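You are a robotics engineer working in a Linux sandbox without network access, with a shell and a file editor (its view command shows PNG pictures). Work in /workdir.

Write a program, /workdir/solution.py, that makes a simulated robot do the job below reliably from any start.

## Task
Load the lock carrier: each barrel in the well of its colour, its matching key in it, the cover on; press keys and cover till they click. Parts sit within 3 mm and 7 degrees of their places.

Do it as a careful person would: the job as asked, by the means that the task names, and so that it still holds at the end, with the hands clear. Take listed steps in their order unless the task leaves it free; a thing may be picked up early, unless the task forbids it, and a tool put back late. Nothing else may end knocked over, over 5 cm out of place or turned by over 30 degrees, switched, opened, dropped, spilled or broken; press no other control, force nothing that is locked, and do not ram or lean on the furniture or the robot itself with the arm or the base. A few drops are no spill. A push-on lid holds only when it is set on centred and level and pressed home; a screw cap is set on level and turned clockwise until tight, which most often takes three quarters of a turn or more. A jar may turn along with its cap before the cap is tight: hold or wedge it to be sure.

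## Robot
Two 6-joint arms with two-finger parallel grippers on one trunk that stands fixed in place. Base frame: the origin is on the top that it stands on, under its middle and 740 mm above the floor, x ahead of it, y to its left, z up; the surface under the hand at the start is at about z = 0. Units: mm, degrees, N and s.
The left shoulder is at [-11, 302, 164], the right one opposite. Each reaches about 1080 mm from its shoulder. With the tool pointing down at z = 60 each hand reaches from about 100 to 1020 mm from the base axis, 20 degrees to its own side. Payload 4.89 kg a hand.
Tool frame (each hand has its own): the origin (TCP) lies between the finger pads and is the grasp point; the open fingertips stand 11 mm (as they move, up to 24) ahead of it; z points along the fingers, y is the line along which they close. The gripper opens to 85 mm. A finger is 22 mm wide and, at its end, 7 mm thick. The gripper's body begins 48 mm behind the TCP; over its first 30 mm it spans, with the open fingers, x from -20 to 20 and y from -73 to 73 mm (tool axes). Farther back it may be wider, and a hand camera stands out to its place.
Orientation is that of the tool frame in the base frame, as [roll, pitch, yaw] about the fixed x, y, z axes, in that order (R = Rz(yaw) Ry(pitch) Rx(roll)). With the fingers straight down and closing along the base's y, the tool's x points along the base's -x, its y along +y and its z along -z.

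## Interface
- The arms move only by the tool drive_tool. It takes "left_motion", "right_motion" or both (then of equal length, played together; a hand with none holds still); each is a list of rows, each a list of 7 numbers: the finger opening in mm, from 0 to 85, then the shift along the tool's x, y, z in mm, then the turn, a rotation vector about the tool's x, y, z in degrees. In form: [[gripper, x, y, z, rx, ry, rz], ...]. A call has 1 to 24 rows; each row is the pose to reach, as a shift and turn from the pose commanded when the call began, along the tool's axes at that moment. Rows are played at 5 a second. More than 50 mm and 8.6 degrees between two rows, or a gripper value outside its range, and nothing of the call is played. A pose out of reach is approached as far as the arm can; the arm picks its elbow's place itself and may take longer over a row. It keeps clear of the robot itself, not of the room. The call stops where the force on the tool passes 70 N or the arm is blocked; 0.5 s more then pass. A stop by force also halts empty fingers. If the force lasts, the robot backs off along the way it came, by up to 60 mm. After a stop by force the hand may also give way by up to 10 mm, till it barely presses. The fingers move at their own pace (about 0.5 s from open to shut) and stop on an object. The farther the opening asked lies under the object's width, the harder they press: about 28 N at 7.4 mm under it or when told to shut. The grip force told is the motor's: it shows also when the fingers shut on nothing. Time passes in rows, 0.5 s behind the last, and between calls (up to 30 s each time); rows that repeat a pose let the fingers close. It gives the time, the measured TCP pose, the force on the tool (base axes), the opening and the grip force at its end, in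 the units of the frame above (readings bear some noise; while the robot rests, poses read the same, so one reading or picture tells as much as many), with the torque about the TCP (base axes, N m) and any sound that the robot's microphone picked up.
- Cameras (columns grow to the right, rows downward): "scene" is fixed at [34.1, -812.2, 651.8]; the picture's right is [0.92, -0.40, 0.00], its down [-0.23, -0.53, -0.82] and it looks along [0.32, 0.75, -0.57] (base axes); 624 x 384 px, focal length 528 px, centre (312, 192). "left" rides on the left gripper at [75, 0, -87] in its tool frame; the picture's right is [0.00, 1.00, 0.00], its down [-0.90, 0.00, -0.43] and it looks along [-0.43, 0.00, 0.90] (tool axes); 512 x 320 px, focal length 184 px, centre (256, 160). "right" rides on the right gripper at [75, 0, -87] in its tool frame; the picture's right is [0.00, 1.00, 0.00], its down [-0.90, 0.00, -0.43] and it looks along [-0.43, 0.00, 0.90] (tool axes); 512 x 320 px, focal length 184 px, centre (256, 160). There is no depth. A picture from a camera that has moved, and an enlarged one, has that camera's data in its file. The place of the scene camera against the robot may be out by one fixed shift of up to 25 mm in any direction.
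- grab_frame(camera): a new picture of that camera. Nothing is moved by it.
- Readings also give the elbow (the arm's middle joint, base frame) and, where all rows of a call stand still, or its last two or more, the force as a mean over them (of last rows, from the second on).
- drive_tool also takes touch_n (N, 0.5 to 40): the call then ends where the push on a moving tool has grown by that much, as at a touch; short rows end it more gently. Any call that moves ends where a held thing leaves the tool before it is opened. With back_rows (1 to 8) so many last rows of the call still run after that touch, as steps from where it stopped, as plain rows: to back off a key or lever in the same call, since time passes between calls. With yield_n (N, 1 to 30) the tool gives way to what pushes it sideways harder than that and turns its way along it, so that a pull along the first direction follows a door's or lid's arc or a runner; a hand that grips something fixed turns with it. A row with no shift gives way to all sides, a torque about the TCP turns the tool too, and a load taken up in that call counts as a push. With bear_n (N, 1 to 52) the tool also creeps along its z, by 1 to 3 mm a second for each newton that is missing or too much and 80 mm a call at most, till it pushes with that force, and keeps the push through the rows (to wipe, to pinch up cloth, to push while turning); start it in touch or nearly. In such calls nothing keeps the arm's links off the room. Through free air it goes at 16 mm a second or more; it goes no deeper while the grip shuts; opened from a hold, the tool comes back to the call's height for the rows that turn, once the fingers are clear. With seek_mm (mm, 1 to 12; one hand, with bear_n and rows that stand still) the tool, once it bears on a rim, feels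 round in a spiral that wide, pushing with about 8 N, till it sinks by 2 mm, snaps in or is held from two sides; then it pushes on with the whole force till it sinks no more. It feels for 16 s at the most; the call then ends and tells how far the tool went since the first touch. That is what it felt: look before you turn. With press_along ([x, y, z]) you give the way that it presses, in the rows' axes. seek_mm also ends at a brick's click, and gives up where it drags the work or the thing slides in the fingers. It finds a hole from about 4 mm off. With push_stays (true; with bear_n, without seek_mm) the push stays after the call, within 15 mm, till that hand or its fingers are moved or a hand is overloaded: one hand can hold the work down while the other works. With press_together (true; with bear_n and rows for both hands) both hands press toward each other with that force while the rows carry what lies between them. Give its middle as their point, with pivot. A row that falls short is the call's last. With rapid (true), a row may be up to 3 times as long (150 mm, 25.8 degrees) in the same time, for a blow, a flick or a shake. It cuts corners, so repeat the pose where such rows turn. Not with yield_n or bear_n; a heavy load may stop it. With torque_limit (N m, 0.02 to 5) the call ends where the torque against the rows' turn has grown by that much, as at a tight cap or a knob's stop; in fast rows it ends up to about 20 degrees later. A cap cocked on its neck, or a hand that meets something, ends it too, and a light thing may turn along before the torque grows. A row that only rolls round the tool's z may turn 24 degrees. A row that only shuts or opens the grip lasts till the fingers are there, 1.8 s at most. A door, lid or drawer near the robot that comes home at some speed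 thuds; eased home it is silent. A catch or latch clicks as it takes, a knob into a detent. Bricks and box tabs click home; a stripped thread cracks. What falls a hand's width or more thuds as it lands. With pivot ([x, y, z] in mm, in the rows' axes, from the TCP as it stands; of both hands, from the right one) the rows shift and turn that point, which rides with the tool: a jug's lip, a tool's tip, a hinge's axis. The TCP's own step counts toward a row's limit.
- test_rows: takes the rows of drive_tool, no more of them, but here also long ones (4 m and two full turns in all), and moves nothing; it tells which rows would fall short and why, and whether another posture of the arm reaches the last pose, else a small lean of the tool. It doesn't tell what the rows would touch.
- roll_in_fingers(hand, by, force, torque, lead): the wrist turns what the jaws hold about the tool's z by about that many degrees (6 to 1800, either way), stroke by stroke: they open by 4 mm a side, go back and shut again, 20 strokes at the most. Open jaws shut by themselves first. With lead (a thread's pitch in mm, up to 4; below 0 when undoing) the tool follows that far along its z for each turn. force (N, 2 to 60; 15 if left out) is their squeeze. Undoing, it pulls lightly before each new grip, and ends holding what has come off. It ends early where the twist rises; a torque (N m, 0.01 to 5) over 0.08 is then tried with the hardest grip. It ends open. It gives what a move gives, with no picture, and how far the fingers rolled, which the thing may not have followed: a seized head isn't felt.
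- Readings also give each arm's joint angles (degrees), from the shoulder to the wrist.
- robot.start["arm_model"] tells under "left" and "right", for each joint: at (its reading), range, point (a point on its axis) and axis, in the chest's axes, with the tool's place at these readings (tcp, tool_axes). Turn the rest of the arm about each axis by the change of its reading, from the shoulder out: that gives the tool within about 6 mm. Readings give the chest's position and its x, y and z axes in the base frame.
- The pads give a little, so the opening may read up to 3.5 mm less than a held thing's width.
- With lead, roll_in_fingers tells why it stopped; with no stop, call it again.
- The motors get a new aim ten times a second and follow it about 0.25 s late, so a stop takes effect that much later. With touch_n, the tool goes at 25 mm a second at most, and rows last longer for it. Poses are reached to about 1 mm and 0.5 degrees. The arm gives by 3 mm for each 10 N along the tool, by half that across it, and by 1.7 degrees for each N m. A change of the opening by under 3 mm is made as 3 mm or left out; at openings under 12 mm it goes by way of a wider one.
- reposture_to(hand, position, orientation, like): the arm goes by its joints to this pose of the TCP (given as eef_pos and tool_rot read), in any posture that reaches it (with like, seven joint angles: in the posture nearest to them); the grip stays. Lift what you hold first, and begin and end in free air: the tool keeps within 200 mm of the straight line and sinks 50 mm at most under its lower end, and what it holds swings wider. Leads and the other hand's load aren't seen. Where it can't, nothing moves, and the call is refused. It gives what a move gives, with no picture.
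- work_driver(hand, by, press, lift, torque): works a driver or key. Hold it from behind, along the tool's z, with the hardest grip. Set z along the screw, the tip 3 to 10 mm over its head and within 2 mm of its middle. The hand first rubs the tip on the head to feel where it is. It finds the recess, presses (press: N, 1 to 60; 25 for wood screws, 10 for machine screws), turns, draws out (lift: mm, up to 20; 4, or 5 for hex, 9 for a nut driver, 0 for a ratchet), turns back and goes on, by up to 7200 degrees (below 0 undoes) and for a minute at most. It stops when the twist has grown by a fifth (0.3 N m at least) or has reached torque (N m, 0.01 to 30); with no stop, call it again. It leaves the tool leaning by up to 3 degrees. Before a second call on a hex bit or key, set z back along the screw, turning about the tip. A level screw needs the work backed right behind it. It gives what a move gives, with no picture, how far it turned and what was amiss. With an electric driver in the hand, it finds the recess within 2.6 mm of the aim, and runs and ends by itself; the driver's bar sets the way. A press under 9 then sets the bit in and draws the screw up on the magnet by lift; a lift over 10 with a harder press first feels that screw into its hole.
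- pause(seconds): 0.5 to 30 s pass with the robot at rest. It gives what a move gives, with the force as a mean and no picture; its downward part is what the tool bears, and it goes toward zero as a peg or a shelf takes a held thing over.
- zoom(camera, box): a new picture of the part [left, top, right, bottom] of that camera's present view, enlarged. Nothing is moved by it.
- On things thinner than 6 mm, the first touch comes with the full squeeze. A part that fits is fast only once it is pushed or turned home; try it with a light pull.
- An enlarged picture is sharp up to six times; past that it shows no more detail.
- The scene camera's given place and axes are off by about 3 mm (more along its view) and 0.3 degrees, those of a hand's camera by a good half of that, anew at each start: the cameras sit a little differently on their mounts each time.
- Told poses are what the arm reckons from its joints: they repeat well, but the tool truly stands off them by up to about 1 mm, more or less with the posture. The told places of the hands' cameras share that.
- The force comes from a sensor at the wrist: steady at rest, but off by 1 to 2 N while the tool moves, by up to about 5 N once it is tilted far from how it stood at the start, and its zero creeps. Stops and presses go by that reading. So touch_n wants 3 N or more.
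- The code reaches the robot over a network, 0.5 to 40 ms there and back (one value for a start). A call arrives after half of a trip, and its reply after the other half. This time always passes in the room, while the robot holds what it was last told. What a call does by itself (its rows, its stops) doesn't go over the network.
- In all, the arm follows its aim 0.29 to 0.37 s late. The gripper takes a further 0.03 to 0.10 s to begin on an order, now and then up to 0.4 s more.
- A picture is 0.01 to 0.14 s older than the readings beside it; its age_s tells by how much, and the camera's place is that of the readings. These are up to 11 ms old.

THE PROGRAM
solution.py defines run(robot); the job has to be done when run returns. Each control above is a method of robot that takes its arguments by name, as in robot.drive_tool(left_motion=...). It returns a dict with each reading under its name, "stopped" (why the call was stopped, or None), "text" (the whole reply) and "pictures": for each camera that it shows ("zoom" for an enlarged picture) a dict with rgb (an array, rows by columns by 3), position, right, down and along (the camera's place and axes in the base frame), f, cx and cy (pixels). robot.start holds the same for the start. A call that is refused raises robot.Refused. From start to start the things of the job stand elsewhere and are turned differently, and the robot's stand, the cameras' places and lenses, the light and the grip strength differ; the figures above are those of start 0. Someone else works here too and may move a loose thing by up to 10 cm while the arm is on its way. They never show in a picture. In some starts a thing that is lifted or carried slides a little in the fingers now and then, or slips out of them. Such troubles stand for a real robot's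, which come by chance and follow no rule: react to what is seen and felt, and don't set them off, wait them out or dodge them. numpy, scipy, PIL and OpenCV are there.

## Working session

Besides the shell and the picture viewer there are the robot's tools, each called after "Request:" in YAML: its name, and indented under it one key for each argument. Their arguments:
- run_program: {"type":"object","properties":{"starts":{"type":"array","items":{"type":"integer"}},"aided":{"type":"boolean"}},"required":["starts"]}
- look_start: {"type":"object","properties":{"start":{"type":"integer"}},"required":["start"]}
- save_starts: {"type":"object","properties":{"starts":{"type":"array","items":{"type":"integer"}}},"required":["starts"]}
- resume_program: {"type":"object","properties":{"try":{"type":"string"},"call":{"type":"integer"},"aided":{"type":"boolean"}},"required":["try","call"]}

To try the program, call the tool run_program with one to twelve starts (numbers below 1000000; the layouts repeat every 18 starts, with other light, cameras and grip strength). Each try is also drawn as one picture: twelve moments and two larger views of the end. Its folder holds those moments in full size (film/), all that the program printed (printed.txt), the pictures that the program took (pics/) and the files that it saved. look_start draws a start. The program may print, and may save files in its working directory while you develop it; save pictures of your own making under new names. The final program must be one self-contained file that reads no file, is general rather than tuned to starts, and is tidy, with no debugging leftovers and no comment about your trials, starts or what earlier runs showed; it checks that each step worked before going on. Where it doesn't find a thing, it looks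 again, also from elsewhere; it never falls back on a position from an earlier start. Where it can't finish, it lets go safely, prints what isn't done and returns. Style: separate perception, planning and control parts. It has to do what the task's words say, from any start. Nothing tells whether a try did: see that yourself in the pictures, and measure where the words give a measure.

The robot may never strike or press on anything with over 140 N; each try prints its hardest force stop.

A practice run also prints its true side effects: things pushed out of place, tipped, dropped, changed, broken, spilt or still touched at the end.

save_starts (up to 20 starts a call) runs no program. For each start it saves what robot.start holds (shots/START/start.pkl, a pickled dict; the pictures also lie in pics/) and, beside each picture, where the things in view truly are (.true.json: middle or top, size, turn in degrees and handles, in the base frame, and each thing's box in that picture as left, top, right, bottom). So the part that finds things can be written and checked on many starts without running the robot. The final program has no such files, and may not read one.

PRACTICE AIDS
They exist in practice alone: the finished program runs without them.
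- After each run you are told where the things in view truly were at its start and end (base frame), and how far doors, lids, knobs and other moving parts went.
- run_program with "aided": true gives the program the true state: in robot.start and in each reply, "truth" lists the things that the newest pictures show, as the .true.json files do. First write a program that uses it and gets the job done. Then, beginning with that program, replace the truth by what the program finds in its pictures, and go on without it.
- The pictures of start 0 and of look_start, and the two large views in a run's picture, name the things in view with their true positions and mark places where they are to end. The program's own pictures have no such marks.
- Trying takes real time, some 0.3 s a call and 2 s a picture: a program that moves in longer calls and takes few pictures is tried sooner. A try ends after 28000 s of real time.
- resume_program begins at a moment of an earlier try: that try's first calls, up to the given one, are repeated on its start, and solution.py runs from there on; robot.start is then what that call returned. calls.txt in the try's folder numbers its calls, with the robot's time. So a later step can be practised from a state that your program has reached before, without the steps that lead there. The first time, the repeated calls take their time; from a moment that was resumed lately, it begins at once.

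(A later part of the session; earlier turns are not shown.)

```bash
cd /workdir; cat src/c_vision.py
```

```text
# ======================================================================================
# Perception: pictures
# ======================================================================================

PICTURE_SIZE = np.array([512, 320])
TABLE_TINT = np.exp([0.15, 0.0, -0.30])

# Hue (middle, half width) and saturation (rising from, to, falling from, to) in log-chroma.
PAINTS = {"red": (3, 22, 1.1, 1.7, 8, 9), "maroon": (11, 22, 0.6, 0.95, 1.65, 2.0),
          "purple": (64, 24, 0.5, 0.9, 8, 9), "blue": (119, 22, 0.45, 0.8, 8, 9),
          "green": (211, 35, 0.5, 0.9, 8, 9), "yellow": (277, 20, 1.15, 1.75, 8, 9),
          "brass": (283, 26, 0.45, 0.85, 1.4, 2.2), "table": (297, 30, 0.16, 0.24, 0.43, 0.52)}


def linear_light(rgb):
    return (np.asarray(rgb, np.float32) / 255) ** 2.2


def log_chroma(light):
    logs = np.log(cv2.GaussianBlur(light, (0, 0), 0.8) + 0.002)
    return logs[..., 0] - logs[..., 1], logs[..., 2] - logs[..., 1], logs.max(-1)


def camera_pose(picture):
    axes = np.array([picture["right"], picture["down"], picture["along"]], float).T
    return frame(picture["position"], Rotation.from_matrix(axes).as_matrix())


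class Eye:
    """A hand's camera: its told mount, the error of that mount and its colour cast."""

    def __init__(self, picture, tool):
        self.mount = inverse(tool) @ camera_pose(picture)
        self.focal = picture["f"]
        self.error = np.zeros(6)
        self.calibrated = False
        self.cast = np.ones(3, np.float32)

    def balance(self, picture):
        """Take the colour cast from a wide picture in which the table is the largest beige thing."""
        red, blue, level = log_chroma(linear_light(picture["rgb"]))
        beige = (level > -2.2) & (level < -0.03) & (abs(red - 0.18) < 0.3) & (abs(blue + 0.42) < 0.3)
        if beige.mean() < 0.05:
            return
        counts, reds, blues = np.histogram2d(red[beige], blue[beige], 30)
        row, column = np.unravel_index(ndimage.gaussian_filter(counts, 1).argmax(), counts.shape)
        beige &= (abs(red - reds[row]) < 0.06) & (abs(blue - blues[column]) < 0.06)
        self.cast = (np.exp([np.median(red[beige]), 0, np.median(blue[beige])]) / TABLE_TINT).astype(np.float32)


class View:
    """One picture of a hand's camera."""

    def __init__(self, eye, picture, opening):
        self.eye = eye
        self.told = camera_pose(picture)
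        self.tool = self.told @ inverse(eye.mount)
        self.focal, self.centre = picture["f"], np.array([picture["cx"], picture["cy"]])
        self.light = linear_light(picture["rgb"]) / eye.cast
        self.size = np.array(self.light.shape[1::-1])
        self.hand = finger_solids(opening) + [PALM]
        red, blue, self.level = log_chroma(self.light)
        self.greenness = cv2.GaussianBlur(-red - 0.52 * blue, (0, 0), 1.0)
        self.glaring = np.asarray(picture["rgb"]).min(-1) > 244
        self.hue, self.saturation = np.degrees(np.arctan2(blue, red)), np.hypot(red, blue)
        self.free = ~self.covered([carry(self.tool, solid.corners) for solid in self.hand], 1 if eye.calibrated else 4)
        self._maps = {}
        table = self.free & (self._tinted("table") > 0.5) & (self.level > -2.5)
        self.level -= np.median(self.level[table]) if table.mean() > 0.03 else np.percentile(self.level, 99) - 0.3

    @property
    def pose(self):
        return self.told @ nudge(self.eye.error)

    @property
    def position(self):
        return self.pose[:3, 3]

    def project(self, points, pose=None):
        local = carry(inverse(self.pose if pose is None else pose), points)
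        return self.centre + self.focal * local[..., :2] / np.maximum(local[..., 2:], 1.0)

    def meet(self, pixels, height):
        """Where the rays of these pixels meet a level plane."""
        pose, slopes = self.pose, (np.asarray(pixels, float) - self.centre) / self.focal
        rays = slopes @ pose[:3, :2].T + pose[:3, 2]
        return pose[:3, 3] + rays * ((height - pose[2, 3]) / np.minimum(rays[..., 2], -0.02))[..., None]

    def scale(self, point):
        """Pixels per mm at a point."""
        return self.focal / max(carry(inverse(self.pose), point)[2], 20.0)

    def covered(self, bodies, border):
        """The pixels that convex bodies (their corners) cover, with a border of some pixels."""
        mask = np.zeros(self.light.shape[:2], np.uint8)
        for corners in bodies:
            outline = cv2.convexHull(np.clip(self.project(corners), -9999, 9999).astype(np.int32))
            cv2.fillConvexPoly(mask, outline, 1)
            cv2.polylines(mask, [outline], True, 1, int(2 * border) + 1)
        return mask > 0

    def blank(self, paint, bodies):
        """From now on, take no notice of a paint where these bodies (their corners) are."""
        if bodies:
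            kept = self.paint(paint) * ~self.covered(bodies, 2.0 * self.scale(bodies[0][0]) + 1)
            self._maps = {key: likeness for key, likeness in self._maps.items() if key[0] != paint} | {(paint, 0): kept}

    def _tinted(self, paint):
        hue, width, *steps = PAINTS[paint]
        away = np.abs((self.hue - hue + 180) % 360 - 180)
        return (ramp(away, width * 1.3, width * 0.7) * ramp(self.saturation, *steps[:2])
                * ramp(self.saturation, steps[3], steps[2]))

    def _likeness(self, paint):
        grey = ramp(self.saturation, 0.26, 0.15)
        if paint == "white":
            return np.maximum(grey * ramp(self.level, -1.1, -0.5), self.glaring)
        if paint == "glass":
            return ramp(self.greenness, 0.05, 0.11) * ramp(self.greenness, 0.5, 0.35)
        if paint == "wood":
            return 1 - self.paint("dark")
        if paint == "print":
            return ramp(self.saturation, 0.26, 0.15) * ramp(self.level, -1.5, -1.0) * 0.5 + 0.5 * (1 - self.paint("table"))
        if paint == "steel":
            return grey * ramp(self.level, -1.9, -1.3)
        if paint == "dark":
            return ramp(self.saturation, 0.7, 0.4) * ramp(self.level, -0.9, -1.4)
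        if paint == "hole":
            return np.maximum(ramp(self.level, -0.6, -1.3), 0.6 * self.paint("brass"))
        if paint == "label":
            return np.max([self.paint(colour) for colour in COLOURS], axis=0)
        if paint == "brass":
            return np.maximum(self._tinted(paint), 0.45 * ramp(self.level, -1.4, -2.0) * ramp(self.saturation, 1.0, 0.7))
        lit = ramp(self.level, -1.2, -0.8) if paint == "table" else ramp(self.level, -4.2, -3.4)
        return self._tinted(paint) * lit

    def paint(self, paint, blur=0):
        """How much each pixel looks like a paint, from 0 to 1."""
        if (paint, blur) not in self._maps:
            self._maps[paint, blur] = (cv2.GaussianBlur(self.paint(paint), (0, 0), blur) if blur
                                       else self._likeness(paint).astype(np.float32))
        return self._maps[paint, blur]

    def lookup(self, points):
        """The rows and columns of points, and which of them are in the picture and beside the hand."""
        pixels = np.floor(self.project(points))
        inside = ((pixels >= 0) & (pixels < self.size)).all(-1)
        columns, rows = np.moveaxis(np.clip(pixels, 0, self.size - 1).astype(int), -1, 0)
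        return rows, columns, inside & self.free[rows, columns]

    def hidden(self, points, others, grown=0.6):
        """Which points lie behind the hand or behind the other things (shape and pose)."""
        behind = np.zeros(len(points), bool)
        bodies = [(self.hand, self.tool, 0.3)]
        bodies += [(shape.opaque, pose, grown) for shape, pose in others]
        for solids, pose, margin in bodies:
            local, eye = carry(inverse(pose), points), carry(inverse(pose), self.position)
            for solid in solids:
                behind |= solid.hides(local, eye, margin)
        return behind

    def blobs(self, paint, height, least, most):
        """The middles (pixels) of the patches of a paint whose area, at that height, is in range."""
        mask = ((self.paint(paint) > 0.5) & self.free).astype(np.uint8)
        _, _, stats, middles = cv2.connectedComponentsWithStats(mask)
        found = []
        for pixels, middle in zip(stats[1:, cv2.CC_STAT_AREA], middles[1:] + 0.5):
            place = self.meet(middle, height)
            if pixels >= 5 and on_table(place) and least < pixels / self.scale(place) ** 2 < most:
                found.append((pixels, middle))
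        return [middle for _, middle in sorted(found, key=lambda item: -item[0])[:25]]


def on_table(point):
    """Whether a point is in the stretch of table that the hands work on."""
    return 0 < point[0] < 640 and abs(point[1]) < 560


# ======================================================================================
# Perception: matching shapes by their paints
# ======================================================================================

PAINT_WEIGHTS = {"own": 1.0, "brass": 0.6, "hole": 1.5, "steel": 0.1, "dark": 0.3, "label": 1.5,
                 "glass": 0.08, "wood": 0.3, "print": 1.0, "table": 1.0}


def paint_areas(view, shape, colour, poses, count=None):
    """For each paint and pose: the area that should show in the view, and the part that does."""
    points, normals = carry(poses, shape.points[:count]), shape.normals[:count] @ poses[:, :3, :3].transpose(0, 2, 1)
    rows, columns, seen = view.lookup(points)
    shown = shape.areas[:count] * seen * np.maximum(dot(normals, unit(view.position - points)), 0)
    shown *= len(shape.points) / points.shape[1]
    blur = round(0.25 * shape.spacing * view.scale(points[0, 0]))
    areas = {}
    for paint in set(shape.paints[:count]):
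        part = shape.paints[:count] == paint
        likeness = view.paint(colour if paint == "own" else paint, blur)[rows[:, part], columns[:, part]]
        areas[paint] = shown[:, part].sum(1), (shown[:, part] * likeness).sum(1)
    return areas


def paint_score(view, shape, colour, poses, count=None):
    """For each pose: the area that bears the right paint less the area that doesn't."""
    return np.concatenate([sum(PAINT_WEIGHTS[paint] * (right - 0.42 * shown) for paint, (shown, right)
                               in paint_areas(view, shape, colour, poses[k:k + 300], count).items())
                           for k in range(0, len(poses), 300)])


def paint_share(view, shape, paint, pose):
    """The area of a paint that should show, and the share of it that does."""
    shown, right = paint_areas(view, shape, "white", pose[None])[paint]
    return shown[0], right[0] / max(shown[0], 1e-6)


def own_areas(view, shape, colour, pose):
    """The area of a thing's own colour: as it should show, as it does, and as there is round about."""
    shown, right = paint_areas(view, shape, colour, pose[None])["own"]
    corners = carry(pose, np.concatenate([solid.corners for solid in shape.solids if solid.paint == "own"]))
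    scale = view.scale(corners.mean(0))
    return shown[0], right[0], view.paint(colour)[view.covered([corners], 5 * scale) & view.free].sum() / scale ** 2


def improve(view, shape, colour, pose, spread, pivot=None, rounds=7, count=700):
    """The best pose near the given one. The spread is along and about the axes of a pivot frame."""
    random = np.random.default_rng(1)
    pivot = frame(carry(pose, shape.middle)) if pivot is None else pivot
    mean, spread = np.zeros(6), np.asarray(spread, float)
    for _ in range(rounds):
        steps = mean + spread * random.standard_normal((90, 6))
        steps[0] = mean
        moves = np.tile(np.eye(4), (len(steps), 1, 1))
        moves[:, :3, :3], moves[:, :3, 3] = Rotation.from_rotvec(np.radians(steps[:, 3:])).as_matrix(), steps[:, :3]
        best = steps[np.argsort(-paint_score(view, shape, colour, pivot @ moves @ inverse(pivot) @ pose, count))[:12]]
        mean, spread = best[:6].mean(0), 0.3 * spread + 0.8 * best.std(0)
    return pivot @ nudge(mean) @ inverse(pivot) @ pose


def guesses_at(view, pixel, anchor, rests, step):
    """Every resting pose and heading that puts the anchor point of a shape on the ray of a pixel."""
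    turns = spread_out(np.zeros((1, 3)), np.arange(0, 360, step))
    poses = (turns[None] @ np.array(rests)[:, None]).reshape(-1, 4, 4)
    anchors = carry(poses, [anchor])[:, 0]
    poses[:, :3, 3] += view.meet(np.tile(pixel, (len(poses), 1)), anchors[:, 2]) - anchors
    return poses


def best_guesses(view, shape, colour, guesses, keep, spread=(3, 3, 0, 0, 0, 9), count=450):
    """The most promising of many poses, each improved on the table's plane, the best first."""
    chosen = []
    for index in np.argsort(-paint_score(view, shape, colour, guesses, count))[:40 * keep]:
        gaps = [apart(guesses[index], other) for other in chosen]
        if len(chosen) < keep and all(distance > 8 or angle > 35 for distance, angle in gaps):
            chosen.append(guesses[index])
    improved = np.array([improve(view, shape, colour, pose, spread, rounds=6, count=count) for pose in chosen])
    return improved[np.argsort(-paint_score(view, shape, colour, improved))]


# ======================================================================================
# Perception: measuring shapes by their edges
# ======================================================================================

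class Trace:
    """Where the edges of a shape lie in a view, searched within a reach (mm) of a guess."""

    def __init__(self, view, shape, pose, reach, others=()):
        self.view = view
        shown = shape.visible_edges(carry(inverse(pose), view.position))
        world = carry(pose, shape.edge_points[shown])
        pixels = view.project(world)
        along = view.project(world + 0.1 * shape.edge_tangents[shown] @ pose[:3, :3].T) - pixels
        self.scale = view.scale(carry(pose, shape.middle))
        keep = ((pixels > 4) & (pixels < view.size - 4)).all(1) & ~view.hidden(world, others)
        keep &= np.linalg.norm(along, axis=1) > 0.02 * self.scale
        self.points, pixels, along = shape.edge_points[shown][keep], pixels[keep], unit(along[keep])
        self.normals = along[:, ::-1] * (1, -1)
        self.reach = max(reach * self.scale, 1.6)
        offsets, self.weights = self._search(pixels, along) if keep.any() else (np.zeros(0), np.zeros(0))
        self.pixels = pixels + offsets[:, None] * self.normals

    def _search(self, pixels, along):
        steps = np.arange(-np.ceil(self.reach) - 4, np.ceil(self.reach) + 4.1, 0.5)
        lines = pixels[:, None] + steps[:, None] * self.normals[:, None] - 0.5
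        profile = np.mean([cv2.remap(self.view.light, (lines + side * along[:, None]).astype(np.float32), None,
                                     cv2.INTER_CUBIC, borderMode=cv2.BORDER_REPLICATE) for side in (-1, 0, 1)], axis=0)
        slope = np.linalg.norm(ndimage.gaussian_filter1d(profile, 1.8, axis=1, order=1), axis=2)
        brightness = np.linalg.norm(ndimage.gaussian_filter1d(profile, 4, axis=1), axis=2)
        contrast = slope / (brightness + 0.03)
        peak = (slope > np.roll(slope, 1, 1)) & (slope >= np.roll(slope, -1, 1)) & (np.abs(steps) <= self.reach)
        merit = peak * np.sqrt(contrast) * np.exp(-0.7 * (steps / self.reach) ** 2)
        rows, best = np.arange(len(pixels)), merit.argmax(1).clip(1, len(steps) - 2)
        before, at, after = (slope[rows, best + k] for k in (-1, 0, 1))
        fine = np.clip(0.25 * (before - after) / np.minimum(before - 2 * at + after, -1e-9), -0.5, 0.5)
        return steps[best] + fine, peak[rows, best] * ramp(contrast[rows, best], 0.008, 0.04)

    def misses(self, pose, camera=None):
        return ((self.view.project(carry(pose, self.points), camera) - self.pixels) * self.normals).sum(1)

    def residuals(self, pose):
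        """Robust misses, weighted so that a view counts as some dozens of independent readings."""
        width = max(self.reach / 4, 0.5)
        misses = self.misses(pose) / width
        worth = self.weights * 200 / max(self.weights.sum(), 100)
        return np.sign(misses) * width * np.sqrt(np.log1p(misses ** 2) * worth)

    def support(self, pose):
        """The share of the edge points that have an edge of the picture on them."""
        close = np.abs(self.misses(pose)) < max(0.8, 0.2 * self.scale)
        return float(np.sum(close & (self.weights > 0.2)) / max(len(close), 20))


def measure(view, shape, pose, spread, pivot=None, expected=None, reaches=(2.2, 1.3, 0.8, 0.5), others=()):
    """The pose that fits the edges best, and their support.

    The spread tells how far the pose is likely to be from the expected one, along and about
    the axes of a pivot frame.
    """
    expected = pose if expected is None else expected
    pivot = frame(carry(expected, shape.middle)) if pivot is None else pivot
    rest = inverse(pivot) @ expected
    step = offset(pivot, pose @ inverse(rest))
    for reach in reaches:
        trace = Trace(view, shape, pivot @ nudge(step) @ rest, reach, others)

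        def residuals(trial):
            return np.r_[trace.residuals(pivot @ nudge(trial - 100) @ rest), (trial - 100) / spread]

        step = least_squares(residuals, step + 100, method="lm", diff_step=1e-6, xtol=1e-5, max_nfev=90).x - 100
    pose = pivot @ nudge(step) @ rest
    return pose, trace.support(pose)


def calibrate(views, carrier, others):
    """The error of a camera's mount and the carrier's pose that make views of it agree, and their mismatch (mm)."""
    poses = [measure(view, CARRIER, improve(view, CARRIER, None, carrier, (2, 2, 0, 0, 0, 0.7), count=2500),
                     (9, 9, 9, 2, 2, 3), reaches=(2.5, 1.3, 0.7), others=others)[0] for view in views]
    traces = [Trace(view, CARRIER, pose, 0.7, others) for view, pose in zip(views, poses)]
    weights = [0.3 * trace.weights * (np.abs(trace.misses(pose)) < 1) for trace, pose in zip(traces, poses)]
    carrier = on_floor(carrier)

    def misses(trial):
        return [trace.misses(carrier @ nudge(trial[6:]), trace.view.told @ nudge(trial[:6])) for trace in traces]

    def residuals(trial):
        likely = (2, 2, 2, 0.25, 0.25, 0.25, 9, 9, 0.7, 0.1, 0.1, 5)
        return np.concatenate([miss * weight for miss, weight in zip(misses(trial), weights)] + [trial / likely])

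    solution = least_squares(residuals, np.zeros(12), method="lm").x
    mismatch = max(np.median(np.abs(miss)) / trace.scale if len(miss) > 40 else np.inf
                   for miss, trace in zip(misses(solution), traces))
    return solution[:6], carrier @ nudge(solution[6:]), mismatch
```

```bash
cd /workdir; cat src/d_things.py src/e_arm.py
```

```text
# ======================================================================================
# Perception: the things and where they are
# ======================================================================================

# How a kind of thing can rest, a point in its coloured part, the area (mm2) that this part can show,
# how many mm of picture it takes to find the thing, and where and how widely to look at it in the fingers.
Kind = namedtuple("Kind", "name shape rests anchor patch search_span held_point held_span")
Fit = namedtuple("Fit", "merit pose")

BARRELS = Kind("barrel", BARREL, [BARREL.resting(turn) for turn in (
    np.eye(4), spin(X, 90) @ spin(Z, BARREL_ROLL), spin(X, 90) @ spin(Z, -BARREL_ROLL), spin(X, -90), spin(X, 90),
    spin(X, 180))], (0, 0, 35), (25, 1800), 110, (0, 0, 24), 70)
KEYS = Kind("key", KEY, [KEY.resting(spin(Y, 90))], (0, 0, 14), (25, 1800), 110, (0, 0, 5), 60)
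COVERS = Kind("cover", COVER, [COVER.resting(turn) for turn in (np.eye(4), spin(X, 90))], (0, 0, 84), (250, 3500), 330, (0, 0, 84), 110)

KEY_IN_BOARD = shift(0, 0, KEY_SHOULDER)
FAIR_FIT, SURE_FIT = 0.27, 0.45


class Thing:
    """A part that goes into the carrier. Its pose is None while its place is not known."""

    def __init__(self, kind, colour):
        self.kind, self.shape, self.colour = kind, kind.shape, colour
        self.name = "cover" if kind is COVERS else f"{colour} {kind.name}"
        self.pose, self.merit = None, 0.0
        self.seated = self.clicked = False

    def forget(self):
        self.pose, self.merit = None, 0.0


def in_socket(thing, pose):
    """Whether a pose is that of a key which stands in the keys' block."""
    return thing.kind is KEYS and lean(pose) < 15 and abs(pose[2, 3] - KEY_SHOULDER) < 6


class Scene:
    """What is known of the table."""

    def __init__(self):
        self.carrier = self.wells = self.board = self.leaflet = None
        self.sockets = {}
        self.things = [Thing(kind, colour) for kind in (BARRELS, KEYS) for colour in COLOURS] + [Thing(COVERS, "maroon")]

    def seats(self, thing):
        """The poses in which a thing is home."""
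        if thing.kind is COVERS:
            seat = raised(self.carrier, PLATE_TOP)
        else:
            above_barrel = (KEYWAY_Y, PLATE_TOP + BARREL_HEIGHT) if thing.kind is KEYS else (0, PLATE_TOP)
            seat = self.carrier @ shift(self.wells[thing.colour], *above_barrel)
        return np.array([seat] if thing.kind is BARRELS else [seat, seat @ spin(Z, 180)])

    def move_carrier(self, pose):
        for thing in self.things:
            if thing.seated:
                thing.pose = pose @ inverse(self.carrier) @ thing.pose
        self.carrier = pose

    def place(self, thing, fit):
        corners = carry(fit.pose, thing.shape.corners)
        sinking = self.ground(corners, -3).max() - corners[:, 2].min()
        if in_socket(thing, fit.pose):
            self.sockets[thing.colour] = raised(on_floor(fit.pose), KEY_SHOULDER)
        thing.merit, thing.pose = fit.merit, raised(fit.pose, sinking if abs(sinking) < 3 else 0)

    def seat_near(self, thing, pose):
        """The seat that is nearest to a pose."""
        return min(self.seats(thing), key=lambda seat: apart(seat, pose)[1])

    def supports(self):
        """The shapes and poses of what things can rest on, apart from the table."""
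        supports = [(CARRIER, self.carrier), (BOARD, self.board)] + [(KEY_SOCKET, pose) for pose in self.sockets.values()]
        return [(shape, pose) for shape, pose in supports if pose is not None]

    def others(self, thing=None):
        """The shapes and poses of the other things."""
        others = [(other.shape, other.pose) for other in self.things if other is not thing] + [(LEAFLET, self.leaflet)]
        return [(shape, pose) for shape, pose in others if pose is not None]

    def screens(self, thing, pose):
        """The shapes and poses of what can hide a thing at a pose."""
        socket = [(KEY_SOCKET, raised(on_floor(pose), KEY_SHOULDER))] if in_socket(thing, pose) else []
        return self.others(thing) + [(shape, raised(place, -2.0)) for shape, place in self.supports() + socket]

    def solids(self, thing=None):
        """Everything that is in the way, apart from one thing."""
        return [block.moved(pose) for shape, pose in self.supports() + self.others(thing) for block in shape.blocks]

    def ground(self, points, margin=0.0):
        """The height of the surface under points, with the supports grown by a margin."""
        heights = np.zeros(points.shape[:-1])
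        for shape, pose in self.supports():
            local = carry(inverse(pose), points)[..., :2]
            for block in shape.blocks:
                over = ((local > block.low[:2] - margin) & (local < block.high[:2] + margin)).all(-1)
                heights[over] = np.maximum(heights[over], round(block.high[2] + pose[2, 3]))
        return heights

    def bears(self, shape, poses):
        """Which poses have their foot on the surface that is there."""
        points, feet = carry(poses, shape.skin[::5]), carry(poses, shape.corners)[..., 2].min(1)
        unsure = (self.board is None) & (np.abs(feet - BOARD_TOP) < 1)
        return unsure | np.any([np.abs(self.ground(points, margin).max(1) - feet) < 2.5 for margin in (-14, -4, 4)], axis=0)

    def explains(self, view, pixel, colour):
        """Whether a pixel of a colour shows something that is known."""
        known = [(thing.shape, thing.pose) for thing in self.things
                 if thing.pose is not None and (thing.colour == colour or not thing.seated)]
        return view.hidden(view.meet([pixel], 0.0), known + ([] if self.leaflet is None else [(LEAFLET, self.leaflet)]), 3.0)[0]

    def fixtures(self, colour):
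        """The corners of what has a colour on the carrier: its labels, its lettering and the things that are home."""
        if colour not in self.wells:
            return []
        bodies = [at_height(*label) for label in well_labels(self.wells[colour])]
        bodies += [grid((-105, 105), [-24], (PLATE_TOP + 4, CARRIER_TOP - 4))] if colour == "white" else []
        return [carry(self.carrier, corners) for corners in bodies] + [
            carry(thing.pose, solid.corners) for thing in self.things if thing.seated and thing.colour == colour
            for solid in thing.shape.solids if solid.paint == "own"]


def refit(view, thing, guess, spread, others=(), pivot=None, alone=True):
    """The fit of a thing near a guess. Its merit, from 0 to 1, goes by the thing's colour and by its edges.

    Where the thing is alone, more of its colour round about counts against the fit.
    """
    pose, support = measure(view, thing.shape, guess, spread, pivot, others=others)
    shown, right, around = own_areas(view, thing.shape, thing.colour, pose)
    return Fit(right / max(shown + alone * (around - right), 60.0) * (0.2 + 0.8 * support), pose)


def recognise(view, thing, pixels, scene):
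    """The best fit of a thing whose coloured part is at one of the pixels."""
    shape, kind = thing.shape, thing.kind
    heights = {0.0, BOARD_TOP} | {round(block.high[2] + pose[2, 3]) for support, pose in scene.supports()
                                  for block in support.blocks}
    rests = [raised(rest, height) for rest in kind.rests for height in heights]
    guesses = [guesses_at(view, pixel, kind.anchor, rests, 20) for pixel in pixels]
    guesses = [poses[scene.bears(shape, poses)] for poses in guesses]
    guesses += [guesses_at(view, pixel, kind.anchor, [KEY_IN_BOARD], 20) for pixel in pixels if kind is KEYS]
    guesses += [[thing.pose]] if thing.pose is not None else []
    guesses += [scene.seats(thing)] if scene.wells else []
    guesses = np.concatenate(guesses + [np.zeros((0, 4, 4))])
    if not len(pixels) or not len(guesses):
        return Fit(0.0, None)
    spread = (5, 5, 0, 0, 0, 6) if kind is COVERS else (3, 3, 0, 0, 0, 9)
    poses = best_guesses(view, shape, thing.colour, guesses, 7, spread)[:1 if kind is COVERS else 4]
    level = (4, 4, 0.5, 0.5, 0.5, 8)
    fits = [refit(view, thing, improve(view, shape, thing.colour, pose, (1, 1, 0, 0, 0, 3), count=None), level,
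                  scene.screens(thing, pose)) for pose in poses]
    scores = paint_score(view, shape, thing.colour, np.array([fit.pose for fit in fits]))
    return fits[np.argmax([fit.merit * max(score, 1.0) for fit, score in zip(fits, scores)])]


def fit_held(view, thing, guess):
    """The fit of a thing between the fingers. It is taken to have slid far only if that fits clearly better."""
    pivot, spread = view.tool @ shift(0, 0, 15), (3, 0.6, 3, 1.5, 4, 4)
    fit = refit(view, thing, guess, spread, pivot=pivot, alone=False)
    if fit.merit > 0.7:
        return fit
    steps = grid((-8, -4, 0, 4, 8), [0], (-8, -4, 0, 4, 8), [0], range(-90, 91, 10), (-20, 0, 20))
    guesses = np.array([pivot @ nudge(step) @ inverse(pivot) @ guess for step in steps])
    for start in [guess, *guesses[np.argsort(-paint_score(view, thing.shape, thing.colour, guesses, 700))[:4]]]:
        start = improve(view, thing.shape, thing.colour, start, (2, 0.2, 2, 0.5, 4, 4), pivot, count=1500)
        other = refit(view, thing, start, spread, pivot=pivot, alone=False)
        if other.merit > fit.merit + (0.03 if apart(other.pose, guess)[1] < 8 else 0.1):
            fit = other
    return fit


def is_gone(view, thing, scene):
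    """Whether a view shows that a thing is not where it was."""
    anchor = carry(thing.pose, [thing.kind.anchor])
    shown, _, around = own_areas(view, thing.shape, thing.colour, thing.pose)
    return (shown * view.scale(anchor[0]) ** 2 > 90 and around < 0.2 * shown
            and not view.hidden(anchor, scene.others(thing), 4.0)[0])


def search_carrier(view, others=()):
    """The carrier's pose in a view that shows most of it, or None."""
    guesses = [guesses_at(view, pixel, (x, y, z), [np.eye(4)], 6)
               for colour in COLOURS[:5] for pixel in view.blobs(colour, CARRIER_TOP, 60, 700)[:4]
               for x in WELL_X for y, z in ((21, CARRIER_TOP), (-36, PLATE_TOP))]
    if not guesses:
        return None
    guesses = np.concatenate(guesses)
    best = guesses[np.argsort(-paint_score(view, CARRIER, None, guesses, 700))[:4]]
    trials = np.array([improve(view, CARRIER, None, pose @ turn, (4, 4, 0, 0, 0, 3), count=2000)
                       for pose in best for turn in (np.eye(4), spin(Z, 180))])
    return follow_carrier(view, trials[paint_score(view, CARRIER, None, trials).argmax()], others)


def follow_carrier(view, guess, others):
    """The carrier's exact pose if it is within a few mm of the guess, or None."""
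    spread = (5, 5, 0.5, 0.1, 0.1, 3) if view.eye.calibrated else (5, 5, 3, 0.4, 0.4, 3)
    pose, support = measure(view, CARRIER, guess, spread, expected=on_floor(guess), reaches=(2.5, 1.2, 0.6), others=others)
    return on_floor(pose) if support > 0.55 else None


def read_wells(view, carrier):
    """The x of each colour's well in the carrier's frame, from the marks beside the wells, or None."""
    likeness = []
    for x in WELL_X:
        rows, columns, seen = view.lookup(carry(carrier, grid(x + np.arange(-9, 10, 3), (-21, 21), [CARRIER_TOP])))
        likeness.append([view.paint(colour)[rows, columns][seen].sum() / max(seen.sum(), 4) for colour in COLOURS])
    wells = np.argmax(likeness, axis=0)
    if len(set(wells)) < len(COLOURS) or np.max(likeness, axis=0).min() < 0.3:
        return None
    return dict(zip(COLOURS, WELL_X[wells]))


def search_board(view, carrier):
    """The pose of the barrels' board in a wide view, or None."""
    places = grid(np.arange(160, 500, 25), np.arange(-400, 401, 25), [0])
    guesses = spread_out(places[np.linalg.norm(places - carrier[:3, 3], axis=1) > 130], range(0, 180, 15))
    pose = best_guesses(view, BOARD, None, guesses, 2, (10, 10, 0, 0, 0, 6))[0]
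    pose = measure(view, BOARD, pose, (9, 9, 1, 0.2, 0.2, 4), reaches=(6, 3))[0]
    area, share = paint_share(view, BOARD, "dark", pose)
    return on_floor(pose) if area > 20000 and share > 0.6 else None


def leaflet_shows(view, pose):
    """Whether the leaflet's foot is seen at a pose; None where too little of that is in view."""
    (area, printed), (_, bare) = (paint_share(view, LEAFLET_FOOT, paint, pose) for paint in ("print", "table"))
    return None if area < 4000 else printed > 0.72 and bare > 0.6


def search_leaflet(view):
    """The leaflet's pose in a wide view, or None."""
    guesses = spread_out(grid(np.arange(340, 620, 14), np.arange(-360, 300, 40), [0]), range(-42, 43, 7))
    pose = best_guesses(view, LEAFLET_FOOT, None, guesses, 3, (6, 25, 0, 0, 0, 3), count=900)[0]
    slid = np.array([pose @ shift(0, y, 0) for y in range(-240, 241, 8)])
    pose = improve(view, LEAFLET_FOOT, None, slid[paint_score(view, LEAFLET_FOOT, None, slid).argmax()],
                   (2, 6, 0, 0, 0, 1), count=None)
    return on_floor(pose) if leaflet_shows(view, pose) else None


# ======================================================================================
# Planning: the arms
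# ======================================================================================

UPPER_ARM, FOREARM, WRIST_LINK, WRIST_OFFSET, TOOL_LENGTH = 425.0, 392.2, 100.0, 134.0, 242.0
HAND_RODS = [((0, 0, -200), (0, 0, -110), 40), ((0, -40, -60), (0, 40, -60), 35),
             ((0, -25, 5), (0, 25, 5), 22), ((50, 0, -115), (81, 0, -99), 20)]
TRUNK = [(np.array([0, 0, 0.0]), np.array([0, 0, 110.0]), 42), (np.array([-15, 0, 120.0]), np.array([-190, 0, 760.0]), 14)]
BENCH = box((690, 1500), (-1500, 1500), (0, 600))
ROBOT_MARGIN = 22.0
CRUISING_HEIGHTS = (92, 125, 170, 230, 290)
OUTWARD = np.array([0, 0.6, -1.0, -0.4, 0, 0])
DOWN = spin(Y, 180)


class Linkage:
    """The kinematics of an arm with its elbow up. All methods take and give stacks.

    The six angles (radians) are the heading of the arm, the shoulder, the elbow, the wrist's bend
    in the arm's plane, its bend out of that plane and its roll.
    """

    def __init__(self, model, chest):
        self.base = np.add(model["point"][0], chest)
        self.inward = -np.sign(self.base[1])
        heading_range, shoulder, _, elbow, bend, _, roll = model["range"]
        limits = np.array([heading_range, shoulder, elbow, bend, (-72, 72), roll]) + (3, -3)
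        self.low, self.high = np.radians(limits).T

    @staticmethod
    def _plane(angle):
        ahead = np.stack([np.cos(angle), np.sin(angle), np.zeros_like(angle)], -1)
        return ahead, np.cross(Z, ahead)

    def angles(self, tools):
        """The angles that reach tool poses, and whether they are within the joints' ranges."""
        forward = tools[:, :3, 2]
        wrist = tools[:, :3, 3] - TOOL_LENGTH * forward - self.base
        aside = self.inward * WRIST_OFFSET / np.maximum(np.hypot(wrist[:, 0], wrist[:, 1]), WRIST_OFFSET)
        turn = np.arctan2(wrist[:, 1], wrist[:, 0]) - np.arcsin(aside)
        ahead, across = self._plane(turn)
        link = unit(np.cross(forward, across))
        out, up = dot(wrist - WRIST_LINK * link, ahead), (wrist - WRIST_LINK * link)[:, 2]
        cosine = (out ** 2 + up ** 2 - UPPER_ARM ** 2 - FOREARM ** 2) / (2 * UPPER_ARM * FOREARM)
        elbow = np.arccos(np.clip(cosine, -1, 1))
        shoulder = np.arctan2(out, up) - np.arctan2(FOREARM * np.sin(elbow), UPPER_ARM + FOREARM * np.cos(elbow))
        bend = shoulder + elbow + np.arctan2(link[:, 2], dot(link, ahead))
        roll = np.arctan2(dot(np.cross(-link, tools[:, :3, 0]), forward), dot(-link, tools[:, :3, 0]))
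        angles = np.stack([turn, shoulder, elbow, bend, np.arcsin(np.clip(dot(forward, across), -1, 1)), roll], -1)
        within = ((angles > self.low) & (angles < self.high)).all(-1)
        return angles, within & (cosine < 0.96) & (np.abs(aside) < 0.9)

    def _chain(self, angles):
        turn, shoulder, elbow, bend, swing, roll = angles.T[..., None]
        ahead, across = self._plane(turn[:, 0])
        at_elbow = self.base + UPPER_ARM * (np.sin(shoulder) * ahead + np.cos(shoulder) * Z)
        at_wrist = at_elbow + FOREARM * (np.sin(shoulder + elbow) * ahead + np.cos(shoulder + elbow) * Z)
        link = np.cos(bend - shoulder - elbow) * ahead + np.sin(bend - shoulder - elbow) * Z
        forward = np.cos(swing) * np.cross(across, link) + np.sin(swing) * across
        sideways = -np.cos(roll) * link - np.sin(roll) * np.cross(forward, link)
        return at_elbow, at_wrist, self.inward * WRIST_OFFSET * across, link, forward, sideways

    def tools(self, angles):
        _, at_wrist, aside, link, forward, sideways = self._chain(angles)
        tools = np.tile(np.eye(4), (len(angles), 1, 1))
        tools[:, :3, 0], tools[:, :3, 1], tools[:, :3, 2] = sideways, np.cross(forward, sideways), forward
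        tools[:, :3, 3] = at_wrist + aside + WRIST_LINK * link + TOOL_LENGTH * forward
        return tools

    def rods(self, angles):
        """Rods (from, to, radius) for the foot, the shoulder, the upper arm, the forearm, the wrist and the hand."""
        at_elbow, at_wrist, aside, link, forward, _ = self._chain(angles)
        base, centre = np.broadcast_to(self.base, aside.shape), at_wrist + aside + WRIST_LINK * link
        tools = self.tools(angles)
        return [(base * (1, 1, 0), base, 70), (base, base + 1.1 * aside, 66), (base + aside, at_elbow + aside, 54),
                (at_elbow, at_wrist, 44), (at_wrist, at_wrist + aside, 46), (at_wrist + aside - 25 * link, centre, 44),
                (centre - 25 * forward, centre + 60 * forward, 44),
                *[(*carry(tools, ends).transpose(1, 0, 2), radius) for *ends, radius in HAND_RODS]]


def rod_gap(points, rod):
    """The least distance from each stack of points to a rod."""
    start, end, radius = rod
    along, relative = (end - start)[..., None, :], points - start[..., None, :]
    share = np.clip(dot(relative, along) / dot(along, along), 0, 1)
    return np.linalg.norm(relative - share[..., None] * along, axis=-1).min(-1) - radius


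@functools.lru_cache(None)
def hand_skin(opening):
    fingers = finger_solids(opening)
    return np.r_[skin(fingers[:4], 5.0), skin(fingers[4:] + HAND_BODY, 13.0)]


class Room:
    """The space that an arm has: between the things, the trunk and the other arm."""

    def __init__(self, linkage, solids, other_arm):
        self.linkage, self.solids, self.rods = linkage, solids + [BENCH], TRUNK + other_arm

    def _gaps(self, points, solids, far):
        low, high = points.min(1), points.max(1)
        gaps = np.full((len(points), len(solids)), far)
        for k, solid in enumerate(solids):
            near = ((low < solid.high + far) & (high > solid.low - far)).all(1)
            if near.any():
                gaps[near, k] = np.minimum(solid.distance(points[near]).min(1), far)
        return gaps

    def gaps(self, poses, points, far=20.0):
        """For each pose: how near the points that ride on it come to each solid, up to so far."""
        return self._gaps(carry(poses, points), self.solids, far)

    def reaches(self, tools, load=None):
        """Which tool poses the arm reaches while it, and the load's points, stay clear of the robot."""
        angles, clear = self.linkage.angles(tools)
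        rods = self.linkage.rods(angles[clear])
        good = np.ones(clear.sum(), bool)
        for k, (start, end, radius) in enumerate(rods[2:], 2):
            points = start[:, None] + np.linspace(0, 1, 12 if k < 4 else 4)[:, None] * (end - start)[:, None]
            for rod in self.rods + (rods[:3] if k > 3 else []):
                good &= rod_gap(points, rod) > radius + ROBOT_MARGIN
            if 2 < k < 7:
                good &= self._gaps(points, self.solids, radius + 21.0).min(1) > radius + 20
                good &= points[..., 2].min(1) > radius + 20
        if load is not None:
            for rod in self.rods + rods[:4]:
                good &= rod_gap(carry(tools[clear], load[::6]), rod) > ROBOT_MARGIN
        clear[clear] = good
        return clear

    def passes(self, tools, points, margin):
        """Which tool poses keep the points off the solids and the table."""
        return (self.gaps(tools, points).min(1) > margin) & (carry(tools, points)[..., 2].min(1) > margin)

    def route(self, start, goal, opening, load=None):
        """Tool poses that lead up from start, across and down to goal, or None."""
        points = hand_skin(round(opening)) if load is None else np.r_[hand_skin(round(opening)), load]
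        for height in CRUISING_HEIGHTS:
            first, last = (hoisted(pose, points, height) for pose in (start, goal))
            ends, reached = self.linkage.angles(np.array([first, last]))
            lowest = self.gaps(np.array([first, last]), points).min()
            if not reached[1] or lowest < 1.5:
                continue
            for bulge in (0.0, 0.3, 0.6):
                share = np.linspace(0, 1, int(np.abs(ends[1] - ends[0]).max() / 0.04) + 3)[1:, None]
                angles = ends[0] + share * (ends[1] - ends[0]) + bulge * np.sin(np.pi * share) * OUTWARD
                across = self.linkage.tools(angles)
                if self.passes(across, points, min(15.0, lowest - 1)).all() and self.reaches(across[1:], load).all():
                    return [first, *across, goal]
        return None


def hoisted(tool, points, height):
    """The tool raised, if need be, till none of its points is below a height."""
    return raised(tool, max(0.0, height - carry(tool, points)[:, 2].min()))


def swept(shape, held):
    """Points, in the tool frame, of the space that a held thing takes even if it swings between the pads."""
    return np.concatenate([carry(spin(Y, angle) @ held, shape.skin[::3]) for angle in (-45, 0, 45)])
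```

```bash
cd /workdir; cat src/f_plan.py src/g_hand.py
```

```text
# ======================================================================================
# Planning: grasps
# ======================================================================================

# A way to hold a thing, in its own frame: the line along which the fingers close, the middle between
# the pads, the width, points of the two faces, the lowest z for the fingertips, and a cost.
Pinch = namedtuple("Pinch", "axis middle width faces lowest cost")
# Tool poses in the frame of a thing that hold it by one pinch, and their costs.
Grasps = namedtuple("Grasps", "width tools costs")

REACH_PAST, FLOOR_GAP = 7.0, 1.2
TAKING_PLAY, LEAVING_PLAY = 14.0, 7.0
LOOK_BACK = 75.0


def barrel_pinch(angle, height, lowest, cost):
    axis = carry(spin(Z, angle), X)
    ends = [max(KEYWAY_Y * Y + 8.5 * outward, -11.5 * Y + 5 * outward, key=outward.dot) for outward in (axis, -axis)]
    faces = [end + np.outer(np.arange(BARREL_HEIGHT), Z) for end in ends]
    return Pinch(axis, np.mean(ends, axis=0) + height * Z, axis @ (ends[0] - ends[1]), faces, lowest, cost)


def flat_pinch(axis, middle, width, breadth, height, lowest, cost):
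    face = (np.outer(np.linspace(-breadth, breadth, 9) / 2, np.cross(Z, axis))[:, None]
            + np.outer(np.linspace(-height, height, 13) / 2, Z)).reshape(-1, 3) + middle
    return Pinch(axis, np.array(middle, float), width, [face + axis * width / 2, face - axis * width / 2], lowest, cost)


PINCHES = {
    "barrel": [barrel_pinch(0, 32, 24.5, 0), barrel_pinch(90, 32, 24.5, 3), barrel_pinch(0, 24, 6, 2),
               barrel_pinch(BARREL_ROLL, 24, 6, 3), barrel_pinch(-BARREL_ROLL, 24, 6, 3)],
    "key": [flat_pinch(Y, (0, 0, 13), 22, 3, 18, 4, 0), flat_pinch(X, (0, 0, 13), 7, 18, 18, 5, 6)],
    "cover": [flat_pinch(Y, (0, 0, 84), 14, 20, 12, COVER_TOP + 1.5, 0), flat_pinch(X, (0, 0, 84), 70, 8, 12, COVER_TOP + 1.5, 3)]}
# How far the tool may lean against a thing's own axis to put it home.
HOMING_LEAN = {"barrel": 31, "key": 61, "cover": 16}


def opening_for(width, play):
    return min(85, round(width + play))


def hold(tool, pinch):
    """The length (mm) over which the pads touch, on the side where it is shorter."""
    lengths = []
    for face in pinch.faces:
        across, _, along = carry(inverse(tool), face).T
        touched = (np.abs(across) < 10.5) & (np.abs(along - fingertip(pinch.width) + 19) < 18.5)
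        lengths.append(np.hypot(np.ptp(across[touched]), np.ptp(along[touched])) if touched.any() else 0.0)
    return min(lengths)


def grasps_of(thing, pose, pinch):
    """The grasps from above that a pinch gives on a thing at a pose."""
    tip, foot = fingertip(pinch.width), carry(pose, thing.shape.corners)[:, 2].min()
    tips = grid((-11, 11), (-pinch.width / 2 - 7.5, pinch.width / 2 + 7.5), [tip])
    open_hand = hand_skin(opening_for(pinch.width, TAKING_PLAY))
    tools, costs = [], []
    for axis, tilt in itertools.product((pinch.axis, -pinch.axis), range(-180, 180, 15)):
        tool = frame(pinch.middle, np.c_[np.cross(Z, axis), axis, -Z]) @ spin(Y, tilt) @ shift(0, 0, REACH_PAST - tip)
        if lean(pose @ tool) < 100:
            continue
        tool = inverse(pose) @ hoisted(pose @ hoisted(tool, tips, pinch.lowest), tips, foot + FLOOR_GAP)
        length = hold(tool, pinch)
        if length > 2.5 and min(solid.distance(carry(tool, open_hand)).min() for solid in thing.shape.blocks) > 0.5:
            tools.append(tool)
            costs.append(pinch.cost + 20 / length)
    return Grasps(pinch.width, np.reshape(tools, (-1, 4, 4)), np.array(costs))


def stance_costs(room, tools, width, opening, margin):
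    """What it costs to take or leave a thing at tool poses; infinite where the arm can't."""
    sight = unit(carry(tools, [(75, 0, -87)])[:, 0] - tools[:, :3, 3])
    costs = (180 - lean(tools)) / 20 + np.maximum(np.degrees(np.arccos(sight[:, 2])) - 55, 0) / 6
    for poses in (tools, tools @ shift(0, 0, -LOOK_BACK), raised(tools, 90)):
        live = np.flatnonzero(np.isfinite(costs))
        costs[live[~room.reaches(poses[live])]] = np.inf
    stances = [(tools @ shift(0, 0, -back), opening) for back in (0, 15, 40, LOOK_BACK)]
    for poses, gap in stances + [(raised(tools, up), round(width)) for up in (0, 20, 50)]:
        live = np.flatnonzero(np.isfinite(costs))
        gaps = room.gaps(raised(poses[live], 2.5), hand_skin(gap))
        free = (gaps.min(1) > margin) & (carry(poses[live], hand_skin(gap))[..., 2].min(1) > 0)
        costs[live] += np.where(free, (np.maximum(12 - gaps, 0) ** 2).sum(1) / 90, np.inf)
    return costs


# ======================================================================================
# Planning: moves
# ======================================================================================

# A hand takes a thing by a grasp (the tool in the thing's frame) and brings it to a goal: home, or a spot on the table.
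Move = namedtuple("Move", "cost hand width grasp goal home")


def travel_costs(linkage, first, second):
    return 0.4 * np.abs(linkage.angles(first)[0] - linkage.angles(second)[0]).max(1)


class Planner:
    """Chooses the hand, the grasp and the goal for the next move of a thing."""

    def __init__(self, scene, hands):
        self.scene, self.hands = scene, hands

    def room(self, hand, thing=None):
        """The space of a hand while the other rests, without the thing that it handles."""
        other, = (other for other in self.hands if other is not hand)
        return Room(hand.linkage, self.scene.solids(thing), other.linkage.rods(other.linkage.angles(other.rest[None])[0]))

    def viewpoints(self, hand, point, distance, slant, facing):
        """Tool poses whose camera sees a point from a distance, those nearest to a heading first.

        The slant is the angle between the line of sight and the tool's z axis.
        """
        room, camera = self.room(hand), hand.eye.mount[:3, 3] + distance * carry(spin(Y, -slant), Z)
        turns = sorted(itertools.product(range(-60, 61, 15), (10, 25, -5)), key=lambda turn: abs(turn[0]) + 2 * abs(turn[1] - 11))
        tools = np.array([frame(point) @ spin(Z, facing + yaw) @ DOWN @ spin(Y, pitch) @ frame(-camera) for yaw, pitch in turns])
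        tools = tools[room.reaches(tools)]
        return tools[room.passes(tools, hand_skin(85), 18.0)]

    def _shunned(self, hand, tools):
        """An extra cost for tool poses like those at which the hand has failed."""
        costs = np.zeros(len(tools))
        for failed in hand.failures:
            costs += 3.0 * ((np.abs(tools - failed)[:, :3, :3].max((1, 2)) < 0.2) & (np.abs(tools - failed).max((1, 2)) < 15))
        return costs

    def picks(self, thing, pose):
        """For each hand and pinch: the grasps that the hand can take on a thing at a pose."""
        options = [grasps_of(thing, pose, pinch) for pinch in PINCHES[thing.kind.name]]
        picks = []
        for hand in self.hands:
            room = self.room(hand, thing)
            for width, tools, costs in options:
                costs = costs + stance_costs(room, pose @ tools, width, opening_for(width, TAKING_PLAY), 3.0)
                costs += travel_costs(hand.linkage, pose @ tools, hand.tool[None]) + self._shunned(hand, pose @ tools)
                costs += 0.0 if hand.working else 2.0
                picks.append((hand, room, Grasps(width, tools[np.isfinite(costs)], costs[np.isfinite(costs)])))
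        return picks

    def moves(self, thing, pose, picks, goals, home):
        """The moves of a thing from a pose to any of the goals, the cheapest first."""
        moves = []
        for hand, room, (width, grasps, costs) in picks:
            for grasp, cost in zip(grasps, costs):
                if home and lean(grasp) < 180 - HOMING_LEAN[thing.kind.name]:
                    continue
                tools = goals @ grasp
                totals = cost + stance_costs(room, tools, width, opening_for(width, LEAVING_PLAY), 1.0 if home else 5.0)
                totals += travel_costs(hand.linkage, tools, (pose @ grasp)[None]) + self._shunned(hand, tools)
                if not home:
                    totals += np.linalg.norm(goals[:, :2, 3] - pose[:2, 3], axis=1) / 150
                moves += [Move(total, hand, width, grasp, goal, home) for total, goal in zip(totals, goals) if total < np.inf]
        return sorted(moves, key=lambda move: move.cost)

    def spots(self, thing, rest, count=90):
        """Poses of a thing on open, level ground, spread over the middle of the table."""
        shape, scene = thing.shape, self.scene
        poses = spread_out(grid(np.arange(210, 451, 30), np.arange(-390, 391, 30), [0]), range(0, 360, 30)) @ rest
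        points = carry(poses, shape.skin[::5])
        heights = scene.ground(points, 12).max(1)
        core = 0.7 * points + 0.3 * points.mean(1, keepdims=True)
        poses[:, 2, 3] += heights
        poses = poses[(heights <= BOARD_TOP) & (scene.ground(core, -8).min(1) == heights)]
        tall = Room(None, [solid for solid in scene.solids(thing) if solid.high[2] > BOARD_TOP + 2], [])
        poses = poses[tall.gaps(poses, shape.skin[::5], 40.0).min(1) > 30]
        order = np.linalg.norm(poses[:, :2, 3] - (320, 0), axis=1) + np.random.default_rng(2).uniform(0, 400, len(poses))
        return poses[np.argsort(order)[:count]]

    def home_move(self, thing, pose, picks):
        return next(iter(self.moves(thing, pose, picks, self.scene.seats(thing), True)), None)

    def plan(self, thing):
        """The next move of a thing: home if that can be, else to a spot where it can be taken anew; or None."""
        picks = self.picks(thing, thing.pose)
        direct = self.home_move(thing, thing.pose, picks)
        if direct:
            return direct
        for k, rest in enumerate(thing.kind.rests[:2]):
            for move in self.moves(thing, thing.pose, picks, self.spots(thing, rest), False)[:25]:
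                if k > 0 or self.home_move(thing, move.goal, self.picks(thing, move.goal)):
                    return move
        return None

    def onward(self, hand, move):
        """The move for what a hand holds, as it lies in the fingers now; or None."""
        thing = hand.load
        picks = [(hand, self.room(hand, thing), Grasps(move.width, inverse(hand.held)[None], [0.0]))]
        moves = self.moves(thing, hand.tool @ hand.held, picks, self.scene.seats(thing), True) if move.home else []
        moves = moves or ([] if move.home else self.moves(thing, move.goal, picks, move.goal[None], False))
        for rest in thing.kind.rests[:2]:
            moves = moves or self.moves(thing, hand.tool @ hand.held, picks, self.spots(thing, rest), False)
        return next(iter(moves), None)


# ======================================================================================
# Control: the hands
# ======================================================================================

class Trouble(Exception):
    """A step did not work out."""


@contextlib.contextmanager
def blamed_on(hand, tool):
    """If what follows does not work out, the planner is to shun this pose of the hand."""
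    try:
        yield
    except Trouble:
        hand.failures.append(tool)
        raise


class Hand:
    """An arm with its gripper and its camera. While it has a load, held is that thing's pose in the tool frame."""

    def __init__(self, robot, side):
        self.robot, self.side = robot, side
        self.linkage = Linkage(robot.start["arm_model"][side], robot.start["chest position"])
        self.clicks, self.working, self.failures = 0, True, []
        self.load = self.held = None
        self._read(robot.start)
        self.aim, self.opening = self.tool, 85.0
        self.eye = Eye(robot.start["pictures"][side], self.tool)
        self.rest = shift(490, -430 * self.linkage.inward, 330) @ DOWN

    def _read(self, reply):
        turn = Rotation.from_euler("xyz", reply[f"{self.side}_tool_rot"], degrees=True)
        self.tool = frame(reply[f"{self.side}_eef_pos"], turn.as_matrix())
        self.width = reply[f"{self.side}_gripper_width"]
        self.force = np.array(reply[f"{self.side}_force"])
        self.clicks += any(word in str(reply.get("heard")) for word in ("snap", "click"))

    def _rows(self, poses):
        """Poses as rows, their rotation vectors running on without a jump."""
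        rows, turn = [], np.zeros(3)
        for pose in poses:
            step = offset(self.aim, pose)
            turn = min(step[3:], step[3:] - 360 * unit(step[3:]), key=lambda option: np.linalg.norm(option - turn))
            rows.append([float(self.opening), *step[:3].tolist(), *turn.tolist()])
        return {f"{self.side}_motion": rows}

    def _drive(self, poses, **options):
        """One call. Gives why it was stopped, or None."""
        try:
            reply = self.robot.drive_tool(**self._rows(poses), **options)
        except self.robot.Refused as refusal:
            raise Trouble(f"the {self.side} arm refused a move: {refusal}") from refusal
        self._read(reply)
        lag = offset(poses[-1], self.tool)
        followed = not reply["stopped"] and np.abs(lag).max() < 1.5
        self.aim = poses[-1] @ nudge(0.4 * lag) if followed else self.tool
        return reply["stopped"]

    def can_follow(self, poses):
        """Whether the robot itself finds a way within reach."""
        picked = np.unique(np.linspace(0, len(poses) - 1, 24).round().astype(int))
        try:
            return "fall short" not in self.robot.test_rows(**self._rows([poses[k] for k in picked]))["text"]
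        except self.robot.Refused:
            return True

    def follow(self, waypoints, pace=1.0):
        """Move through free air."""
        fine = [self.aim]
        for waypoint in waypoints:
            fine += between(fine[-1], waypoint, 8 * pace, 1.3 * pace)
        poses = [self.aim]
        for pose, following in zip(fine[1:], fine[2:]):
            distance, angle = apart(poses[-1], following)
            if distance > 44 * pace or angle > 7 * pace:
                poses.append(pose)
        poses = poses[1:] + [fine[-1]] * 2
        while poses:
            count = next((k for k, pose in enumerate(poses[:22]) if apart(self.aim, pose)[1] > 105), min(len(poses), 22))
            stopped = self._drive(poses[:count])
            if stopped:
                raise Trouble(f"the {self.side} arm {stopped}")
            if np.max(np.array(apart(self.tool, poses[count - 1])) - (12, 5)) > 0:
                raise Trouble(f"the {self.side} arm fell short")
            poses = poses[count:]

    def feel(self, goal, force):
        """Move straight and slowly. Gives whether something was touched on the way."""
        poses = between(self.aim, goal, 4.0, 2.0)
        for first in range(0, len(poses), 24):
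            if self._drive(poses[first:first + 24], touch_n=force):
                return True
        return False

    def press(self, force, **options):
        """Push straight down with a force."""
        downward = self.aim[:3, :3].T @ -Z
        self._drive([self.aim] * 6, bear_n=force, press_along=downward.tolist(), **options)

    def grip(self, opening):
        self.opening = opening
        self._drive([self.aim] * 3)

    def overview(self, balance=False):
        """The camera's whole picture."""
        picture = self.robot.grab_frame(camera=self.side)["pictures"][self.side]
        if balance:
            self.eye.balance(picture)
        return View(self.eye, picture, self.width)

    def view(self, point, span):
        """A picture enlarged about a point, so that its height covers about so many mm there."""
        local = carry(inverse(self.tool @ self.eye.mount), point)
        local[2] = max(local[2], 30.0)
        size = np.clip(round(span * self.eye.focal / local[2] / 5), 11, 64) * np.array([8, 5])
        corner = np.clip(np.round((PICTURE_SIZE - size) / 2 + self.eye.focal * local[:2] / local[2]), 0, PICTURE_SIZE - size)
        picture = self.robot.zoom(camera=self.side, box=[int(edge) for edge in (*corner, *(corner + size))])
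        return View(self.eye, picture["pictures"]["zoom"], self.width)


class Crew:
    """Both hands. One works while the other rests."""

    def __init__(self, robot, scene):
        self.hands = [Hand(robot, side) for side in ("left", "right")]
        self.planner = Planner(scene, self.hands)

    def rise(self):
        """Lift the hands above everything on the table, before any of it is known."""
        for hand in self.hands:
            hand.follow([hoisted(hand.tool, hand_skin(85), LEAFLET_TOP + 50)])

    def by_readiness(self):
        return sorted(self.hands, key=lambda hand: not hand.working)

    def park(self, hand):
        if hand.working:
            self._go(hand, hand.rest, hand.opening)
            hand.working = False

    def travel(self, hand, goal, opening):
        """Bring a hand over the things to a pose."""
        for other in self.hands:
            if other is not hand:
                self.park(other)
        hand.working = True
        self._go(hand, goal, opening)

    def _go(self, hand, goal, opening):
        load = None if hand.load is None else swept(hand.load.shape, hand.held)
        room = self.planner.room(hand, hand.load)
        way = room.route(hand.tool, goal, max(hand.width, opening), load)
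        if way is None or not hand.can_follow(way):
            raise Trouble(f"the {hand.side} arm finds no way")
        hand.opening = opening
        hand.follow(way)
```

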